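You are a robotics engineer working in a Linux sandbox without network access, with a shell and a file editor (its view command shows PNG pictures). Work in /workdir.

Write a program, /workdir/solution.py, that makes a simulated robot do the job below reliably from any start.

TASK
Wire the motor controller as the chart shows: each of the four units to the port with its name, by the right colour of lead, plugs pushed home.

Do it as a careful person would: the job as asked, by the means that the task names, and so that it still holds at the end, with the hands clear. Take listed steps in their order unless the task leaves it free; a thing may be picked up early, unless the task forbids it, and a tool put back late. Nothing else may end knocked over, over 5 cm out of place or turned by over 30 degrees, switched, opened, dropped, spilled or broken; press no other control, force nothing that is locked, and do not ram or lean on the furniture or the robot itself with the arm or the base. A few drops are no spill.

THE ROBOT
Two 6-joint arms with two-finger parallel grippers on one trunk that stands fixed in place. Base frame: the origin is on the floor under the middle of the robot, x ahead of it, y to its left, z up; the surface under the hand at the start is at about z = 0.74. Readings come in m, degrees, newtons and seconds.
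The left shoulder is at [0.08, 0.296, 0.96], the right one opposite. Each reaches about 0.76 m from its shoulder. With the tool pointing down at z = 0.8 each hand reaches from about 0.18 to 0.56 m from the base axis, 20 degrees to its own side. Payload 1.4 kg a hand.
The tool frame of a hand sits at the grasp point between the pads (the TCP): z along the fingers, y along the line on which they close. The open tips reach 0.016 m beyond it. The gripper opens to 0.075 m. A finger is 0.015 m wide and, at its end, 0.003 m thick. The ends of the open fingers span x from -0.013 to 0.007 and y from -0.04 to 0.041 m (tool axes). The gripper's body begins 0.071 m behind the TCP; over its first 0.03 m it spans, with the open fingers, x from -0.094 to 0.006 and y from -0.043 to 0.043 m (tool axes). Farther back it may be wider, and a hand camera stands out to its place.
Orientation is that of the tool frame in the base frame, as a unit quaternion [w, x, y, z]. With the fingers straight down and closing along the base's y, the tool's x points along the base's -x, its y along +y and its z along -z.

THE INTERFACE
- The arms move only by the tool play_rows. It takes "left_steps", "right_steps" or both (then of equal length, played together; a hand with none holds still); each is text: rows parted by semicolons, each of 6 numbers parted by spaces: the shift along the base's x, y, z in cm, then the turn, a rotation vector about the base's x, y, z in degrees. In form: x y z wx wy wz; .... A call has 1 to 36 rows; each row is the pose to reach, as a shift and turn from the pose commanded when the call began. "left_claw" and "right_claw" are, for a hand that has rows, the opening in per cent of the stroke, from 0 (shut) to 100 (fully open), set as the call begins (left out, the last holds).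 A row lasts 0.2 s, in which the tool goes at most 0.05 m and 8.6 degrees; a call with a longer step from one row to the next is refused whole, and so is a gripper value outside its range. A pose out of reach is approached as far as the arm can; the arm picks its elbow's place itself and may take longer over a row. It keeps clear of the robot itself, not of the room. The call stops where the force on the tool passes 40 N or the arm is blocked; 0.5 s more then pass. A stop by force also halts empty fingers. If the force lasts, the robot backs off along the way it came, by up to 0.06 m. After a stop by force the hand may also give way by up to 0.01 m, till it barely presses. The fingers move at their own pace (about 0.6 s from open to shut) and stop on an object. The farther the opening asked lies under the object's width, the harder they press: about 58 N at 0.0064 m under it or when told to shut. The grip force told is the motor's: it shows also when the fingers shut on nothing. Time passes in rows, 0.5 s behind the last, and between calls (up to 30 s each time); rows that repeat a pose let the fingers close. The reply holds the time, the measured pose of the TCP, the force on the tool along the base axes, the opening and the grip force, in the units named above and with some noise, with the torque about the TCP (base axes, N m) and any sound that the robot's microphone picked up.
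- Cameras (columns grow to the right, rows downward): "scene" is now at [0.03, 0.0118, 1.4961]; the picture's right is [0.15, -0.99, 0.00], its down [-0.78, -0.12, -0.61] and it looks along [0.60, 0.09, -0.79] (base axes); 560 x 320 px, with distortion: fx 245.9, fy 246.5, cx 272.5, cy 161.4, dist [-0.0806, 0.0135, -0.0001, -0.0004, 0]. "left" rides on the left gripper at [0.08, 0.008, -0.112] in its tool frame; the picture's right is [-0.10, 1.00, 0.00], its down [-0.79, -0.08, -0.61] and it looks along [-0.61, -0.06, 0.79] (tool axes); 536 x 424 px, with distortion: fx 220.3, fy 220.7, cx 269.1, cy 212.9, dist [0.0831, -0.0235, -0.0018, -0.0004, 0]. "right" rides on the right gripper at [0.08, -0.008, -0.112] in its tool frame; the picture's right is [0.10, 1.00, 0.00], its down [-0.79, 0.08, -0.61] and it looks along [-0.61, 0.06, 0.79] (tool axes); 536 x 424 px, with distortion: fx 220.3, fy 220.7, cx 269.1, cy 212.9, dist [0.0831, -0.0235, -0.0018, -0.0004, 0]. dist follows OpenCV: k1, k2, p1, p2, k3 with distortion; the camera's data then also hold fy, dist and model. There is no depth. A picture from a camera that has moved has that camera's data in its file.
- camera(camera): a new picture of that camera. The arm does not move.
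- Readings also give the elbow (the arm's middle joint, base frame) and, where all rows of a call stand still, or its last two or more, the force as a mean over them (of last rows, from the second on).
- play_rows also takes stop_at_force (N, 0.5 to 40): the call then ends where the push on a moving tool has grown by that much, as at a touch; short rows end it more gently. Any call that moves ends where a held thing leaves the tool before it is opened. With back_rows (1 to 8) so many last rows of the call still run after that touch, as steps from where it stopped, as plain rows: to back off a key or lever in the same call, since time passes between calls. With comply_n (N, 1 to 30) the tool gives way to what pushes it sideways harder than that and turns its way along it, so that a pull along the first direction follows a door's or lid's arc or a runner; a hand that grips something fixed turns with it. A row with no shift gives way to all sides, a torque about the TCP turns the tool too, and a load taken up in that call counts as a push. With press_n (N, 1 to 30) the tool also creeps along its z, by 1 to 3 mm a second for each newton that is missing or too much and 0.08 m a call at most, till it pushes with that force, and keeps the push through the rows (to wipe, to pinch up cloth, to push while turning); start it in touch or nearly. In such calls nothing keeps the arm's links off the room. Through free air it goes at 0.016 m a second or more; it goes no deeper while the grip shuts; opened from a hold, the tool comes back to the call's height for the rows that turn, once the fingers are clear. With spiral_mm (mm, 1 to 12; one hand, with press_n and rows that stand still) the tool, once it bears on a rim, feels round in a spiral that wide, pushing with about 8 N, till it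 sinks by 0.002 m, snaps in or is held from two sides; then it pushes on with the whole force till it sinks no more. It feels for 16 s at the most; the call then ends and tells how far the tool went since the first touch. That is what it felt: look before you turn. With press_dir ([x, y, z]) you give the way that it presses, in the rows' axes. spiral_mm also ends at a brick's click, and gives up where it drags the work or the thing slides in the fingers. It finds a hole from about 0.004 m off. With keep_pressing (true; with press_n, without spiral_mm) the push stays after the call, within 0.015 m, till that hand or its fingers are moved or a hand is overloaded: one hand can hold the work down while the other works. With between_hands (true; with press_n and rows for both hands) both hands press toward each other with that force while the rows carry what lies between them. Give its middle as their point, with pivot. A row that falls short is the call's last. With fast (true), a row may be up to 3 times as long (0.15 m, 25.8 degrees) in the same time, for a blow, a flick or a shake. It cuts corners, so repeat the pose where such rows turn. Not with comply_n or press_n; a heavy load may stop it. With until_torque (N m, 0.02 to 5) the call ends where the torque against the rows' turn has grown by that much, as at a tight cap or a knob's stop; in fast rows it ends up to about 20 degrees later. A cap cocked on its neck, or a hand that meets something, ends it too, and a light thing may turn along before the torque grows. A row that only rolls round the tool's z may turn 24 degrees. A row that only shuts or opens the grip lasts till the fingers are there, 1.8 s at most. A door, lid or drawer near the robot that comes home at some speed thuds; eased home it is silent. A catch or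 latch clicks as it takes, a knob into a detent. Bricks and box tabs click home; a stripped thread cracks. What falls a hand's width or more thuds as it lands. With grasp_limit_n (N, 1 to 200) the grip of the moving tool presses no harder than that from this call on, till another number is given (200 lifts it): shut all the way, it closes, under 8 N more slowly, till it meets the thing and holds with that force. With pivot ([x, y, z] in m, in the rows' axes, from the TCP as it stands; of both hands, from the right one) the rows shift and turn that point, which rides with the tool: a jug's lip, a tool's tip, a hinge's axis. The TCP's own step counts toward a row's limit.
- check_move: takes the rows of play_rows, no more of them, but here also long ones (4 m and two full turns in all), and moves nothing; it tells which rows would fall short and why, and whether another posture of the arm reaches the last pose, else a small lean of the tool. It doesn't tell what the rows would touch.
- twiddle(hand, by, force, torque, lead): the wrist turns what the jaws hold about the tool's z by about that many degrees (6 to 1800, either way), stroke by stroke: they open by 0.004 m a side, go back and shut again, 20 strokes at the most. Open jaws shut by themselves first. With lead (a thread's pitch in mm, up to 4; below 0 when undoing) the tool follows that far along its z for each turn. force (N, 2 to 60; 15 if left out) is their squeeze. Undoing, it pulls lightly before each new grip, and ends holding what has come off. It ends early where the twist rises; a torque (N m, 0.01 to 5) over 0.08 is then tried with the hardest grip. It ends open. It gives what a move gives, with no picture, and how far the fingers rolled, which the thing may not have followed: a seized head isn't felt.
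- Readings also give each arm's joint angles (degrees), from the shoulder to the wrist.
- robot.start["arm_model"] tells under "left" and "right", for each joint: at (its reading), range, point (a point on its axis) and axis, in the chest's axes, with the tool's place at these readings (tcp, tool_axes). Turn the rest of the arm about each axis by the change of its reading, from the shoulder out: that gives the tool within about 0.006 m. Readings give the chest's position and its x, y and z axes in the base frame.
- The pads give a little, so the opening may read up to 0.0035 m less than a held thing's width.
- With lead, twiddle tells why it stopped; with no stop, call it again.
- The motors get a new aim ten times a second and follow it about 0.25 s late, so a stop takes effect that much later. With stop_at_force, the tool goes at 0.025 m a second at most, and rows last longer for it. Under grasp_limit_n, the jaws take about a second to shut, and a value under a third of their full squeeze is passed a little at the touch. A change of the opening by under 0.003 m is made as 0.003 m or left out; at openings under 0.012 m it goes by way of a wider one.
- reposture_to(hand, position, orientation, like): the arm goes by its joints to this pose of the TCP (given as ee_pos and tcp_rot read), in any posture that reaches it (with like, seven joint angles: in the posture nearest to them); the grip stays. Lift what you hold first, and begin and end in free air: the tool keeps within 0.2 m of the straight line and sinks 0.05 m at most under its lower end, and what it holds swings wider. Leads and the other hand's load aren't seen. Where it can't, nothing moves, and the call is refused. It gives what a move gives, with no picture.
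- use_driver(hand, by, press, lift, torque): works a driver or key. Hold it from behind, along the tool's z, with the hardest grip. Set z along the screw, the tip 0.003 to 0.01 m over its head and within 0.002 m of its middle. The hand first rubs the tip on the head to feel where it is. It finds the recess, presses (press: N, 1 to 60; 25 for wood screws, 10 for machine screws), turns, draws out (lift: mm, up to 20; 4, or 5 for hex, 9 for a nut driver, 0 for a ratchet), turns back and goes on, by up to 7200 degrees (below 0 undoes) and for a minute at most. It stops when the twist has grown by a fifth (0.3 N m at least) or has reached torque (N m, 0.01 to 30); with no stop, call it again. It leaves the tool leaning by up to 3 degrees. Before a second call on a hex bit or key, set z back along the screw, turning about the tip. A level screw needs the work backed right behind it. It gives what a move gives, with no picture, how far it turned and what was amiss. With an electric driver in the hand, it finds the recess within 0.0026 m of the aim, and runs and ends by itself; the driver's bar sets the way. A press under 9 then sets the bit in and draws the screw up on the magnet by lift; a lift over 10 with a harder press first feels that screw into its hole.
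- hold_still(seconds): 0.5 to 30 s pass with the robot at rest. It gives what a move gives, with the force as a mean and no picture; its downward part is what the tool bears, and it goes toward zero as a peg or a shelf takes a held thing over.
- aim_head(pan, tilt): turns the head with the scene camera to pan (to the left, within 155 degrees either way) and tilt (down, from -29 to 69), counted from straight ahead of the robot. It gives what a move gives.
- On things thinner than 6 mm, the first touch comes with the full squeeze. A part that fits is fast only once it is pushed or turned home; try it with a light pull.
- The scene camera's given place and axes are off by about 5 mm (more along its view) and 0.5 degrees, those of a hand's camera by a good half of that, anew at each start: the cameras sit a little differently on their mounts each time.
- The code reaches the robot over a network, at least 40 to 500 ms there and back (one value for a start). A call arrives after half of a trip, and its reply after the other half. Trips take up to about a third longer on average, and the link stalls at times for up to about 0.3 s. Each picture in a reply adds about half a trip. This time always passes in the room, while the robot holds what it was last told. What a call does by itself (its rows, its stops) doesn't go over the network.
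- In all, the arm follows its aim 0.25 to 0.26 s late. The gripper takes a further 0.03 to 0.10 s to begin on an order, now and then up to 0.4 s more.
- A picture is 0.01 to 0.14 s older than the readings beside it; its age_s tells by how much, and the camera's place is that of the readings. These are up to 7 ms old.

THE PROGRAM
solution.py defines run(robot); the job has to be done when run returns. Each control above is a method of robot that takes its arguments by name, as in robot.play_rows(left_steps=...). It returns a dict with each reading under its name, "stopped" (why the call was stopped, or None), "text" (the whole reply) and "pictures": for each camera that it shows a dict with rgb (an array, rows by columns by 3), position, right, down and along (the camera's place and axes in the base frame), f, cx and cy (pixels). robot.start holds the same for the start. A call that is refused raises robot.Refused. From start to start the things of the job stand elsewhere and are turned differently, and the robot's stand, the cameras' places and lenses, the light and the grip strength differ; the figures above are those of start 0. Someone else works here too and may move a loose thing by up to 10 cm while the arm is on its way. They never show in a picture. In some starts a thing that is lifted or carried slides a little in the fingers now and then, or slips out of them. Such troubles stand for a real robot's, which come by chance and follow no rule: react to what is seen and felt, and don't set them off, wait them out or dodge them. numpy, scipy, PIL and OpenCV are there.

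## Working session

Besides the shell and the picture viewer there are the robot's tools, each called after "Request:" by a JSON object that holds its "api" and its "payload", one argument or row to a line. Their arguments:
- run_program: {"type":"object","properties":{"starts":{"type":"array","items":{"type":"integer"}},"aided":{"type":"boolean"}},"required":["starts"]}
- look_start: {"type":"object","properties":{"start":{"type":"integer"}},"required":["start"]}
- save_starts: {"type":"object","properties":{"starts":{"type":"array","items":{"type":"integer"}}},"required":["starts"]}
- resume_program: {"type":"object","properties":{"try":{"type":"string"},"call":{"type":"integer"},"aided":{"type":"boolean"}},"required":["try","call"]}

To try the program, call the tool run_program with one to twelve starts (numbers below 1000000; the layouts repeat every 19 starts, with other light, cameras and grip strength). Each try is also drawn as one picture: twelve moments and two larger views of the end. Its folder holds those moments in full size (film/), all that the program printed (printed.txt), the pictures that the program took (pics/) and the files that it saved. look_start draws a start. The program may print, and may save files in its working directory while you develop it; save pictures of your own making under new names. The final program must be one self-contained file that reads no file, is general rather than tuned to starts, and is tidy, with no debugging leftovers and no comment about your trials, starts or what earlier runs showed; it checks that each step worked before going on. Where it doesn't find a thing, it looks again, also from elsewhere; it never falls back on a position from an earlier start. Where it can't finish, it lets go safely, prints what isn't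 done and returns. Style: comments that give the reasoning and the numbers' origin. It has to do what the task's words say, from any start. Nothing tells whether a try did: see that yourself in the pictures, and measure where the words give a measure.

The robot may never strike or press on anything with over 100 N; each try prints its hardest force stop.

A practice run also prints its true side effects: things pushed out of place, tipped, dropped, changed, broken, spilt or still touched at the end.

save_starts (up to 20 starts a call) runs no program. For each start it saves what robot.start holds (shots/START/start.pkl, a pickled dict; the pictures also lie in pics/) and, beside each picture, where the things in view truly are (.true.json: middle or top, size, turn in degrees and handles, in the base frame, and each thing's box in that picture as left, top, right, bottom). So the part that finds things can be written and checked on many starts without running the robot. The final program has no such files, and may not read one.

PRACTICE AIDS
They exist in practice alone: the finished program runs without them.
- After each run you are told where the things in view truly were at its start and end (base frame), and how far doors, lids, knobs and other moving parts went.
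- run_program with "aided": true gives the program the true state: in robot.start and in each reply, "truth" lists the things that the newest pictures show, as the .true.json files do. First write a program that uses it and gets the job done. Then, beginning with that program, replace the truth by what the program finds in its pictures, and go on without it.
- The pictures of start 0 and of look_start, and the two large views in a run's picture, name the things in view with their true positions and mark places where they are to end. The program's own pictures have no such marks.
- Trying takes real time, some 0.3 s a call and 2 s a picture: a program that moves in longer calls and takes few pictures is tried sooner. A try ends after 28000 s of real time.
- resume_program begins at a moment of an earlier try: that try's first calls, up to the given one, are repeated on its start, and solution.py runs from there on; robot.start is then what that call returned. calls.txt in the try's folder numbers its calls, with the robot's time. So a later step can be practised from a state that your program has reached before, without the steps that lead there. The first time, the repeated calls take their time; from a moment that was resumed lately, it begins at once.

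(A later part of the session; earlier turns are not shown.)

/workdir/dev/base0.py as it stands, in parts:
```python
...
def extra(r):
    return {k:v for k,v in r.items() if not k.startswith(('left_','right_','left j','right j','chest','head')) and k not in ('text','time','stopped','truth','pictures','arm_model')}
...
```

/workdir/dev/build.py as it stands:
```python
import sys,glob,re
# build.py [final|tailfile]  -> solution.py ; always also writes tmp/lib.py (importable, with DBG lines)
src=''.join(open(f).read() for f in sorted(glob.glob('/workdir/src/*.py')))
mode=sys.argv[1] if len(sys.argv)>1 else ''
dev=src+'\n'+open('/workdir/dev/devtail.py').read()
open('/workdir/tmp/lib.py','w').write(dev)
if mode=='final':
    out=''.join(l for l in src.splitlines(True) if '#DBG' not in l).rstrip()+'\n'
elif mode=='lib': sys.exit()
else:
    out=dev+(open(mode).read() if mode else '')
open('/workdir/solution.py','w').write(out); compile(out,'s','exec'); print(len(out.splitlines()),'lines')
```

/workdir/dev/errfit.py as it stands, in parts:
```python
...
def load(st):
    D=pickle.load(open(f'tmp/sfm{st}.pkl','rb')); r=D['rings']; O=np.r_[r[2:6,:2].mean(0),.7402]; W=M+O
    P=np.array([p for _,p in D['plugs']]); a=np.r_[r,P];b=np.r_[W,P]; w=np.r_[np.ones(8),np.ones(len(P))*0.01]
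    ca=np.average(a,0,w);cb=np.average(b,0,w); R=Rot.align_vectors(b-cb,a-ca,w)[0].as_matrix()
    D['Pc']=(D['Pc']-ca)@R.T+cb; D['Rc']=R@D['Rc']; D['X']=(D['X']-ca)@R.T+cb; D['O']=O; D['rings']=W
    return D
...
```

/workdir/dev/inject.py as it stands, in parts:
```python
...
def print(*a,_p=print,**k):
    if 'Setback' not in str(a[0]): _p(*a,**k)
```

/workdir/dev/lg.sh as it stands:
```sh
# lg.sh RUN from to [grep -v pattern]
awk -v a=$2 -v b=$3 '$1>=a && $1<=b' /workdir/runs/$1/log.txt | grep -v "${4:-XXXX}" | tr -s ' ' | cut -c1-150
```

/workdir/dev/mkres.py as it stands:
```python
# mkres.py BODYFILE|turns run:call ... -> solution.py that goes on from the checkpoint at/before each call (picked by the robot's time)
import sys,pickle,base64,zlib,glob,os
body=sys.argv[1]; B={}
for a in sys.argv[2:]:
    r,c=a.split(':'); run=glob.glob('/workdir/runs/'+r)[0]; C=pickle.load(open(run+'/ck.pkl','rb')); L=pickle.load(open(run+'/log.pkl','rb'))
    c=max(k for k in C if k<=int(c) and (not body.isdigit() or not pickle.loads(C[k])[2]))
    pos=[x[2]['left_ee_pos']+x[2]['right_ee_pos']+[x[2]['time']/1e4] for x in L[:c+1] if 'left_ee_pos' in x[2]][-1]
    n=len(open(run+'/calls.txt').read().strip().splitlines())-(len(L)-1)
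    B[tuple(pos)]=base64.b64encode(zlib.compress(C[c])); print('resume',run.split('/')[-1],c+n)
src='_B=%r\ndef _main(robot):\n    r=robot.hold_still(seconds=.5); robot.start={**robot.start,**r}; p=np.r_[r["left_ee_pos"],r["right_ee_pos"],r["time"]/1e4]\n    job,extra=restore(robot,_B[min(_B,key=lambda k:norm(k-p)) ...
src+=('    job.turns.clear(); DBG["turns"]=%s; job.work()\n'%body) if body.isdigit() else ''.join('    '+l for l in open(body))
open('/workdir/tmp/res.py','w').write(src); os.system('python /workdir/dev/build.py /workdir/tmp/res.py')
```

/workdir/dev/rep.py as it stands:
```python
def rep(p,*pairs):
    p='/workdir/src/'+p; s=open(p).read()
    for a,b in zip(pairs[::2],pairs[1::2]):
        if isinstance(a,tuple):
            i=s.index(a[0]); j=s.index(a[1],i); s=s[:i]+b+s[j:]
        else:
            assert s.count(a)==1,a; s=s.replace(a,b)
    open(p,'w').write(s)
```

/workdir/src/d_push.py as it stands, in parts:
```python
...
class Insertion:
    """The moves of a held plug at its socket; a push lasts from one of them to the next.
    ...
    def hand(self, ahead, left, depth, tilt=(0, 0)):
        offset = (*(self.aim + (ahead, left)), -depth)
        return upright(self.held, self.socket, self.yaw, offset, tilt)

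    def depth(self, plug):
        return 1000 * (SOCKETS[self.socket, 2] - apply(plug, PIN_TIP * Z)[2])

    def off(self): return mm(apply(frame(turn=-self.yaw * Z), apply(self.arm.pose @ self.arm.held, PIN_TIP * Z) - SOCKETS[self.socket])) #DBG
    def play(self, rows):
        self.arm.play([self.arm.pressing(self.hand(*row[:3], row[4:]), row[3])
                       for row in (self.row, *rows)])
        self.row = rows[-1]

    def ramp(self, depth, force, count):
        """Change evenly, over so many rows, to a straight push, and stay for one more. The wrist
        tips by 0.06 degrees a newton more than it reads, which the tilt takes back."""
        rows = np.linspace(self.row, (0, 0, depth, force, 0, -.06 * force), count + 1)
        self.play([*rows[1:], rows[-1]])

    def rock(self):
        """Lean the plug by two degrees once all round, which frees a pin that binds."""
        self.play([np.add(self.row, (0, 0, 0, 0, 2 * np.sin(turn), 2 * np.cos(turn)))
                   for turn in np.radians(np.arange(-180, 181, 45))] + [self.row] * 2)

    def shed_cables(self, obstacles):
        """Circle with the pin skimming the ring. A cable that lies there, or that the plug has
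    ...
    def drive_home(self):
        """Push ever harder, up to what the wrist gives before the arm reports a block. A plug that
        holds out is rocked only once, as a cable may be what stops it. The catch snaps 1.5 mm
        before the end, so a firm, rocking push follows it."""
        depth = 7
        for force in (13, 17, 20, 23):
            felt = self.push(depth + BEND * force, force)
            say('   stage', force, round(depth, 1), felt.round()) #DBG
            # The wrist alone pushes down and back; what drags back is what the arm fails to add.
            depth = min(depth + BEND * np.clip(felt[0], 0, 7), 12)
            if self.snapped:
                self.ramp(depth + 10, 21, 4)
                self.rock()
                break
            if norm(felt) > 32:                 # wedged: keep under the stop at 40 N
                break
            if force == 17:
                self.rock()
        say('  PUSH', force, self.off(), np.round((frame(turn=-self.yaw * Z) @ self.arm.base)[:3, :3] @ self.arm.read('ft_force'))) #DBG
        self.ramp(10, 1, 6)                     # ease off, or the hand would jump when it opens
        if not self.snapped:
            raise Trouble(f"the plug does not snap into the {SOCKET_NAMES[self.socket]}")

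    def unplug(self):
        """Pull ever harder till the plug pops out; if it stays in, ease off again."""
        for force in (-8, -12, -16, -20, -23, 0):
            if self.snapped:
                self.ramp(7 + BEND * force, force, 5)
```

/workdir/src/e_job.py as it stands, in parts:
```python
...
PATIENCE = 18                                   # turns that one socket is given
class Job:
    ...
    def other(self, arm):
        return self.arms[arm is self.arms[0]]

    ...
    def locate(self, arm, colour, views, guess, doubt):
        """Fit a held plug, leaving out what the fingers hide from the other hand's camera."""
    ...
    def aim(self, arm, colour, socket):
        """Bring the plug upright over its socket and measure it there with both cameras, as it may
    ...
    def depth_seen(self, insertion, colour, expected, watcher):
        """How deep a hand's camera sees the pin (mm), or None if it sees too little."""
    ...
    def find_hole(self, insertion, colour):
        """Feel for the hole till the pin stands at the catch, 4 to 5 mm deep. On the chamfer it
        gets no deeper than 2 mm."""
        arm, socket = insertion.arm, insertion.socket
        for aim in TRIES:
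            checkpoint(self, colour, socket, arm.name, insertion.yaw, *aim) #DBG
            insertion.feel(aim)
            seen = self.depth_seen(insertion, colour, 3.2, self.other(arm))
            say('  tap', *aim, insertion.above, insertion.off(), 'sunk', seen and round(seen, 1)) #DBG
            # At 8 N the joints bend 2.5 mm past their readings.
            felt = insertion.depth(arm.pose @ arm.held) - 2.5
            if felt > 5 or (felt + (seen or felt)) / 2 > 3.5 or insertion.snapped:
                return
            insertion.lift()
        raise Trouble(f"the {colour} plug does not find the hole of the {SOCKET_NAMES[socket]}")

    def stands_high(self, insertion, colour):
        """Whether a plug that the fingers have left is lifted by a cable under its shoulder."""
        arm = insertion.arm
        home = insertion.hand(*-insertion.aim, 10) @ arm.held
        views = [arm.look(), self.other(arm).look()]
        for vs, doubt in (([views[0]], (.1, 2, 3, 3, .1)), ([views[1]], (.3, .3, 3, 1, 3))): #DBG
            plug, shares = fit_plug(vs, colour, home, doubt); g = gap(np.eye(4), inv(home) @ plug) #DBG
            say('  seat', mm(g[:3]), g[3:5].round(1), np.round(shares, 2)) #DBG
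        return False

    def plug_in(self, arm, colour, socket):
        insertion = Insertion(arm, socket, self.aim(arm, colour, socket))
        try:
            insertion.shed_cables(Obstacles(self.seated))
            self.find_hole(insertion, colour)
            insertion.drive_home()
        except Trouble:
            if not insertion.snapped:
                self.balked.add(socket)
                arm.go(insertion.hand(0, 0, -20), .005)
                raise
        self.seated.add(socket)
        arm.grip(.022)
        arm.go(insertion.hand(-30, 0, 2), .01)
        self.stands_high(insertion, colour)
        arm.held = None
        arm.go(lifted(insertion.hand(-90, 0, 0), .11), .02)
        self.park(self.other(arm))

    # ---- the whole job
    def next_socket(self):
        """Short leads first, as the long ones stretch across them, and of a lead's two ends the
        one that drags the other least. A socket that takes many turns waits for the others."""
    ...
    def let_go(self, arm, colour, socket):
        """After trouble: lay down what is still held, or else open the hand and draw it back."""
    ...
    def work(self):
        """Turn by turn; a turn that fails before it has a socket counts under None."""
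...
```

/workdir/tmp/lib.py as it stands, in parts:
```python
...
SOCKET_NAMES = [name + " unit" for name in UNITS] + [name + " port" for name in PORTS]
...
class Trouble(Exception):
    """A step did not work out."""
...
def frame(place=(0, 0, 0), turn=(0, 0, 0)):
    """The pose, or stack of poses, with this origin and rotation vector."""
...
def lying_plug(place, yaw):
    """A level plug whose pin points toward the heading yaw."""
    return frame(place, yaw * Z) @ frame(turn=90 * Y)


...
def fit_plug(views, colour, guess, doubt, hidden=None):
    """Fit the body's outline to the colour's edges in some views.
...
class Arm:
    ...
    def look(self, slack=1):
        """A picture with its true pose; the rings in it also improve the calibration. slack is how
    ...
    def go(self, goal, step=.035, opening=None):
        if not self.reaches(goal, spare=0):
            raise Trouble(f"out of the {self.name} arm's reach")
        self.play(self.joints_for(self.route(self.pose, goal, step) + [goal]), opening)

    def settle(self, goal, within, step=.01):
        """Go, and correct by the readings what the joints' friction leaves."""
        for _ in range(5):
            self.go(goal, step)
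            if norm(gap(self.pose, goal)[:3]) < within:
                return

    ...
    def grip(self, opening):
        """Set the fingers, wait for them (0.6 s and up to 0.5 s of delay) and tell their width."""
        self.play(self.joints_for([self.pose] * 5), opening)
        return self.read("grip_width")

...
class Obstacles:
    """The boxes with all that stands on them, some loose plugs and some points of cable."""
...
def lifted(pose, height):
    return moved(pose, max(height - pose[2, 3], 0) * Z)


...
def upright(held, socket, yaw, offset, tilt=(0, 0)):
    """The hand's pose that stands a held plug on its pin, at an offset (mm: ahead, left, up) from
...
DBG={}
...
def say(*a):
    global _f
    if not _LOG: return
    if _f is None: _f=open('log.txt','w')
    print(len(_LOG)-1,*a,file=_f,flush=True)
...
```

```bash
cd /workdir/dev && cat > /tmp/ed.py <<'E'
from rep import rep
rep('e_job.py',
('    def stands_high','        arm.go(lifted(insertion.hand(-90'),
'''    def stands_high(self, insertion, colour):
        """A plug may snap with a cable under its shoulder, which lifts it by 2 mm or more once it
        is free. The other hand's camera tells that to 0.5 mm, and the hand's own has to agree."""
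        arm = insertion.arm
        home = upright(arm.held, insertion.socket, insertion.yaw, (0, 0, -10)) @ arm.held
        doubts = {self.other(arm): (.3, .3, 3, 1, 3), arm: (.1, 2, 3, 3, .1)}
        for watcher, doubt in doubts.items():
            plug, _ = fit_plug([watcher.look()], colour, home, doubt)
            say('  seat', round(insertion.depth(plug), 1), np.round(_, 2)) #DBG
            if insertion.depth(plug) > 8.7:
                return False
        return True

    def plug_in(self, arm, colour, socket):
        insertion = Insertion(arm, socket, self.aim(arm, colour, socket))
        try:
            insertion.shed_cables(Obstacles(self.seated))
            self.find_hole(insertion, colour)
            insertion.drive_home()
            insertion.release()
            if self.turns[socket] < PATIENCE / 2 and self.stands_high(insertion, colour):
                insertion.unplug()
                raise Trouble(f"the {colour} plug stands high in the {SOCKET_NAMES[socket]}")
        except Trouble:
            if not insertion.snapped:
                self.balked.add(socket)
                arm.go(insertion.hand(0, 0, -20), .005)
                raise
            insertion.release()
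        self.seated.add(socket)
        arm.held = None
''')
rep('d_push.py',
('    def ramp','    def rock'),
'''    def ramp(self, depth, force, count, tilt=None):
        """Change evenly, over so many rows, to a straight push, and stay for one more. The wrist
        tips by 0.06 degrees a newton more than it reads, which the tilt takes back."""
        rows = np.linspace(self.row, (0, 0, depth, force, 0, tilt or -.06 * force), count + 1)
        self.play([*rows[1:], rows[-1]])

''',
'self.ramp(10, 1, 6)                     #','self.ramp(10, 1, 6, self.row[5])        #',
('    def unplug','        for force in (-8'),
'''    def release(self):
        self.arm.grip(.022)
        self.arm.go(self.hand(-30, 0, 2), .01)

    def unplug(self):
        """Take the plug again and pull ever harder till it pops out; if it stays in, ease off."""
        self.aim, self.row = np.zeros(2), (0, 0, 8, 0, 0, 0)
        self.arm.settle(self.hand(*self.row[:3]), .001)
        self.arm.grip(0)
''')
E
python - < /tmp/ed.py; sed -n '/def depth_seen/,/def find_hole/p' ../src/e_job.py
```

```text
    def depth_seen(self, insertion, colour, expected, watcher):
        """How deep a hand's camera sees the pin (mm), or None if it sees too little."""
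        arm = insertion.arm
        guess = insertion.hand(*-insertion.aim / 2, expected) @ arm.held
        doubt = (.1, 2, 4, .1, .1) if watcher is arm else (2, .1, 4, .1, .1)
        plug, (share,) = self.locate(arm, colour, [watcher.look()], guess, doubt)
        depth = insertion.depth(plug)
        say('  depth', round(depth, 1), round(share, 2)) #DBG
        return depth if share > .4 and abs(depth - expected) < 5 else None

    def find_hole(self, insertion, colour):
```

```bash
cd /workdir/dev && cat > /tmp/ed.py <<'E'
from rep import rep
rep('e_job.py',
('    def depth_seen','    def find_hole'),
'''    def depth_seen(self, insertion, colour):
        """How deep the other hand's camera sees the pin (mm), or None if it sees too little."""
        arm, halfway = insertion.arm, 3.2       # between the chamfer and the catch
        guess = insertion.hand(*-insertion.aim / 2, halfway) @ arm.held
        views = [self.other(arm).look()]
        plug, (share,) = self.locate(arm, colour, views, guess, (2, .1, 4, .1, .1))
        depth = insertion.depth(plug)
        say('  depth', round(depth, 1), round(share, 2)) #DBG
        return depth if share > .4 and abs(depth - halfway) < 5 else None

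''','self.depth_seen(insertion, colour, 3.2, self.other(arm))','self.depth_seen(insertion, colour)')
E
python - < /tmp/ed.py; cat > /tmp/body93.py <<'E'
colour,socket,name,yaw=extra[:4]; arm=job.arms[name=='right']
am,sc,fh=Job.aim,Insertion.shed_cables,Job.find_hole; Job.aim=lambda *a:yaw
def f(s,i,c): i.aim=np.array((.7,0)); i.row=(0,0,7.5,8,0,-.48)
Insertion.shed_cables=lambda *a:0; Job.find_hole=f
try: job.plug_in(arm,colour,socket)
except Trouble as t:
    say('TROUBLE',t); job.failures[socket]+=1
    for a in job.arms: job.let_go(a,colour,socket)
Job.aim,Insertion.shed_cables,Job.find_hole=am,sc,fh
job.turns.clear(); DBG['turns']=4; job.work()
print(''.join(l for l in open('log.txt') if any(k in l for k in ('!','PUSH','TROUBLE','seat','==','pinch','drag'))))
E
python mkres.py /tmp/body93.py 059_start93:296
```

```text
1631 lines
resume 059_start93 290
```

Request:
{"api": "resume_program", "payload": {
  "try": "059_start93",
  "call": 296,
  "aided": true
}}

```text
start 93: the program ran to its end; ended at 912 s after 218 calls; force stops 0; side effects: none; picture: runs/065_start93/film.png
truly, at the start (base frame, m): yellow lead middle [0.388, -0.033, 0.744]; yellow plug middle [0.389, 0.23, 0.747], turned -175.0 degrees; yellow plug middle [0.379, -0.297, 0.747], turned 6.0 degrees; red lead middle [0.321, 0.012, 0.743]; red plug middle [0.311, 0.276, 0.747], turned 174.0 degrees; red plug middle [0.332, -0.253, 0.747], turned 10.0 degrees; blue lead middle [0.395, -0.036, 0.743]; blue plug middle [0.35, 0.223, 0.747], turned 8.0 degrees; blue plug middle [0.445, -0.295, 0.747], turned -178.0 degrees; green lead middle [0.421, 0.079, 0.744]; green plug middle [0.439, 0.343, 0.747], turned 5.0 degrees; green plug middle [0.363, -0.176, 0.747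], turned 151.0 degrees
truly, at the end (base frame, m): yellow lead middle [0.503, 0.17, 0.805]; yellow plug middle [0.527, 0.31, 0.79], turned -59.0 degrees; yellow plug middle [0.533, 0.036, 0.815], turned -151.0 degrees; red lead middle [0.438, -0.07, 0.802]; red plug middle [0.533, 0.088, 0.815], turned -23.0 degrees; red plug middle [0.321, -0.281, 0.747], turned 163.0 degrees; blue lead middle [0.481, 0.063, 0.807]; blue plug middle [0.527, 0.207, 0.785], turned -5.0 degrees; blue plug middle [0.533, -0.068, 0.815], turned -126.0 degrees; green lead middle [0.514, -0.062, 0.833]; green plug middle [0.533, -0.016, 0.815], turned -32.0 degrees; green plug middle [0.527, -0.18, 0.795], turned -57.0 degrees; wiring chart middle [0.755, -0.01, 0.873], turned -86.0 degrees
3    ! play_rows None snap
5   PUSH 17 [-10.4   0.9 -24.2] [-2. -0. 21.]
9   seat 8.2 [0.9]
10   seat 7.9 [0.71]
19    ! play_rows None pop
20 TROUBLE the blue plug stands high in the KEYS port
37 == blue KEYS port
78   pinch right [ 10.1 -94.5  81.2] az 38 el -78.0 158.4 [ -98.1 -117.7   51.6]
84   drag 0.0025
92 == blue KEYS port
125    ! play_rows None snap
127   PUSH 13 [ -9.7  -0.3 -22.8] [-1. -0. 22.]
131   seat 10.1 [0.77]
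136 == blue KEYS unit
166    ! play_rows None snap
168   PUSH 17 [ -9.3   0.2 -23.9] [-4. -1. 21.]
172   seat 9.8 [0.71]
177 == red PEDAL port
210    ! play_rows None snap
212   PUSH 17 [ -8.8   0.7 -23.5] [-2. -1. 20.]
216   seat 10.1 [1.]
```

```bash
cd /workdir/dev && cat > /tmp/body124.py <<'E'
job.seated={0,2,5,6}; job.link.sounds='snap'*4; arm=job.arms[0]; arm.opening=0; job.taken=lying_plug((-.1,.38,.007),90)
arm.held=frame((.0012,0,.0105),58*Y)@frame(turn=0*Z)
for a in job.arms: a.opening=0
job.turns.clear()
try: job.plug_in(arm,'blue',1)
except Trouble as t:
    say('TROUBLE',t); job.failures[1]+=1
    for a in job.arms: job.let_go(a,'blue',1)
DBG['turns']=3; job.work()
print(''.join(l for l in open('log.txt') if any(k in l for k in ('!','PUSH','TROUBLE','seat','==','pinch','drag'))))
E
python mkres.py /tmp/body124.py 049_start124:292
```

```text
1630 lines
resume 049_start124 271
```

Request:
{"api": "resume_program", "payload": {
  "try": "048_start124",
  "call": 330,
  "aided": true
}}

```text
start 124: the program ran to its end; ended at 853 s after 193 calls; force stops 0; side effects: none; picture: runs/066_start124/film.png
truly, at the start (base frame, m): yellow lead middle [0.428, -0.15, 0.743]; yellow plug middle [0.496, 0.095, 0.747], turned -50.0 degrees; yellow plug middle [0.425, -0.413, 0.747], turned 173.0 degrees; red lead middle [0.343, -0.172, 0.743]; red plug middle [0.321, 0.092, 0.747], turned 20.0 degrees; red plug middle [0.369, -0.436, 0.747], turned 176.0 degrees; blue lead middle [0.401, 0.078, 0.743]; blue plug middle [0.437, 0.34, 0.747], turned 36.0 degrees; blue plug middle [0.379, -0.185, 0.747], turned 41.0 degrees; green lead middle [0.424, -0.03, 0.746]; green plug middle [0.373, 0.215, 0.747], turned 23.0 degrees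; green plug middle [0.321, -0.24, 0.748], turned 119.0 degrees
truly, at the end (base frame, m): yellow lead middle [0.508, 0.082, 0.816]; yellow plug middle [0.527, 0.26, 0.79], turned -97.0 degrees; yellow plug middle [0.533, -0.014, 0.815], turned -151.0 degrees; red lead middle [0.343, -0.172, 0.743]; red plug middle [0.321, 0.092, 0.747], turned 18.0 degrees; red plug middle [0.369, -0.436, 0.747], turned 178.0 degrees; blue lead middle [0.561, -0.021, 0.809]; blue plug middle [0.553, 0.17, 0.777], turned 44.0 degrees; green lead middle [0.498, -0.09, 0.81]; green plug middle [0.533, -0.066, 0.815], turned 53.0 degrees; green plug middle [0.527, -0.23, 0.795], turned 9.0 degrees; wiring chart middle [0.758, 0.035, 0.873], turned -82.0 degrees
25   PUSH 23 [-10.8   2.1 -23.8] [-6. -1. 25.]
27 TROUBLE the plug does not snap into the KEYS unit
35 == blue KEYS port
69    ! play_rows None snap
71   PUSH 13 [ -8.9   0.4 -21.1] [ 3. -1. 19.]
75   seat 9.8 [0.95]
80 == blue KEYS unit
121   pinch left [ -8.9 204.9  60.8] az -109 el -90.0 119.6 [-79.1 240.6  58.5]
129   drag 0.0021
137 == blue KEYS unit
178   pinch left [ 72.1 -40.5 138.1] az -43 el -47.7 108.2 [-82.4 -41.5  83.6]
188   drag 0.0021
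```

```bash
cd /workdir/dev && grep -E 'survey|lay|grasp' ../runs/066_start124/log.txt | cut -c1-150; python mkres.py 30 066_start124:193; tail -2 ../runs/066_start124/calls.txt
```

```text
35 survey r(-165,-400,-81) r(-211,137,93) b(-155,-135,-89) ev 2:0.43 6:0.46
38   grasp right plug [-154.  -130.7   15.2] az -92 el -58.0
69    ! play_rows None snap
80 survey r(-166,-400,-82) r(-211,136,93) ev 2:0.40 6:0.47
137 survey r(-211,136,94) r(-165,-400,-81) ev 2:0.43 6:0.46
1621 lines
resume 066_start124 464
522 849.3 s play_rows
523 852.7 s play_rows
```

```bash
cd /workdir/dev && sh lg.sh 066_start124 0 36 'look' | cut -c1-130; python - <<'E'
import pickle
L=pickle.load(open('/workdir/runs/066_start124/log.pkl','rb'))
for i in range(18,34):
    r=L[i][2]; print(i,list(L[i][1])[:1],r.get('left_grip_width'),r.get('left_ee_pos'),r.get('left_ft_force'),[(x['centre'],x['tilt']) for x in r.get('truth',[]) if x['name']=='blue plug' and x['centre'][1]>0])
E
```

```text
7 yaw -19 -19 post [ 7.3 81. 159.3] az 33 el -55.3
9 ring [[-0.1, -0.0], [0.0, -0.0]]
9 fit [ 0. 0.7 -0.4] [-0.1 0. ] [0.83] TRUE [14. 10. 1.] tilt 0
9 fit [-0.8 -0. 0.1] [-0. 0.] [0.83 1. ] TRUE [13. 10. 1.] tilt 0
9 fit [ 0. -0. 0.1] [-0. 0.5] [0.83 1. ] TRUE [13. 11. 1.] tilt 0
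20 fit [-0.1 -0. 2.7] [-0. 0.] [0.92] TRUE [13. 10. 2.] tilt 1
20 depth 5.9 0.92
20 tap 0.7 0 [ 1. -0.2 1.5] [-1.8 2.1 -8. ] sunk 5.9
21 stage 13 7 [-6. -1. 18.]
22 stage 17 7.0 [-5. -0. 23.]
24 stage 20 7.0 [-1. 0. 22.]
25 stage 23 7.0 [-6. -1. 25.]
25 PUSH 23 [-10.8 2.1 -23.8] [-6. -1. 25.]
27 TROUBLE the plug does not snap into the KEYS unit
35 survey r(-165,-400,-81) r(-211,137,93) b(-155,-135,-89) ev 2:0.43 6:0.46
35 == blue KEYS port
18 ['left_steps'] 0.0132 [0.5202, 0.1611, 0.7888] [0.4, -0.8, 1.7] [([0.527, 0.157, 0.791], 1)]
19 ['left_steps'] 0.0132 [0.5196, 0.1621, 0.7872] [-3.0, 0.3, 8.8] [([0.527, 0.157, 0.791], 1)]
20 ['camera'] None None None [([0.527, 0.157, 0.791], 1)]
21 ['left_steps'] 0.0132 [0.5171, 0.1625, 0.782] [-5.7, 1.0, 18.2] [([0.527, 0.157, 0.789], 1)]
22 ['left_steps'] 0.0132 [0.5139, 0.1636, 0.7778] [-5.1, 1.6, 22.6] [([0.527, 0.157, 0.788], 1)]
23 ['left_steps'] 0.0132 [0.5159, 0.1631, 0.7793] [-5.8, 1.5, 20.8] [([0.527, 0.157, 0.787], 1)]
24 ['left_steps'] 0.0132 [0.5119, 0.1637, 0.7736] [-1.0, 0.4, 21.5] [([0.527, 0.157, 0.787], 1)]
25 ['left_steps'] 0.0132 [0.5114, 0.1649, 0.7717] [-6.0, 0.9, 24.9] [([0.527, 0.157, 0.787], 1)]
26 ['left_steps'] 0.0132 [0.5203, 0.1607, 0.7852] [-8.3, 2.6, 7.1] [([0.527, 0.157, 0.787], 1)]
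27 ['left_steps'] 0.0132 [0.5192, 0.1603, 0.81] [2.0, -1.0, -3.1] [([0.525, 0.157, 0.81], 2)]
28 ['left_steps'] 0.0132 [0.5192, 0.1602, 0.81] [0.3, 0.3, -2.9] [([0.525, 0.157, 0.81], 2)]
29 ['right_steps'] 0.0132 [0.5192, 0.1602, 0.8101] [0.8, 0.0, -3.9] [([0.525, 0.157, 0.81], 2)]
30 ['left_steps'] 0.0262 [0.5192, 0.1602, 0.8109] [-1.2, 0.1, -1.9] [([0.554, 0.168, 0.778], 90)]
31 ['left_steps'] 0.0262 [0.4892, 0.1703, 0.8345] [3.3, -0.8, -1.5] [([0.554, 0.168, 0.778], 90)]
32 ['left_steps'] 0.0262 [0.491, 0.17, 0.935] [-0.4, -0.5, -2.4] [([0.554, 0.168, 0.778], 90)]
33 ['left_steps'] 0.0262 [0.2695, 0.5276, 1.0073] [-3.1, -3.2, -2.6] [([0.554, 0.168, 0.778], 90)]
```

```bash
cd /workdir && cp tmp/final_v2.py solution.py && ls && ls tmp | head -50 && wc -l src/*.py && ls runs | tail -20; cat /tmp/body124.py
```

```text
data
dev
pics
runs
shots
solution.py
src
start0
tmp
a.png
b.png
b0.png
ba.pkl
bench.pkl
body.py
c.png
carve.pkl
final_v1.py
final_v2.py
lib.py
m0.png
m1.png
o1
o2
res.py
sfm0.pkl
sfm2.pkl
sfm26.pkl
sfm3.pkl
sfm8.pkl
sight.pkl
src_020
src_v1
src_v2a
src_v2b
t.py
x.py
xh.py
  184 src/a_geom.py
  340 src/b_vision.py
  207 src/c_arm.py
  194 src/d_plan.py
  116 src/d_push.py
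  519 src/e_job.py
 1560 total
059_start86
059_start92
059_start93
059_start94
060_start93
061_start79
062_start71
063_start93
064_start20
064_start21
064_start27
064_start33
064_start34
064_start44
064_start47
064_start48
064_start49
064_start51
065_start93
066_start124
job.seated={0,2,5,6}; job.link.sounds='snap'*4; arm=job.arms[0]; arm.opening=0; job.taken=lying_plug((-.1,.38,.007),90)
arm.held=frame((.0012,0,.0105),58*Y)@frame(turn=0*Z)
for a in job.arms: a.opening=0
job.turns.clear()
try: job.plug_in(arm,'blue',1)
except Trouble as t:
    say('TROUBLE',t); job.failures[1]+=1
    for a in job.arms: job.let_go(a,'blue',1)
DBG['turns']=3; job.work()
print(''.join(l for l in open('log.txt') if any(k in l for k in ('!','PUSH','TROUBLE','seat','==','pinch','drag'))))
```

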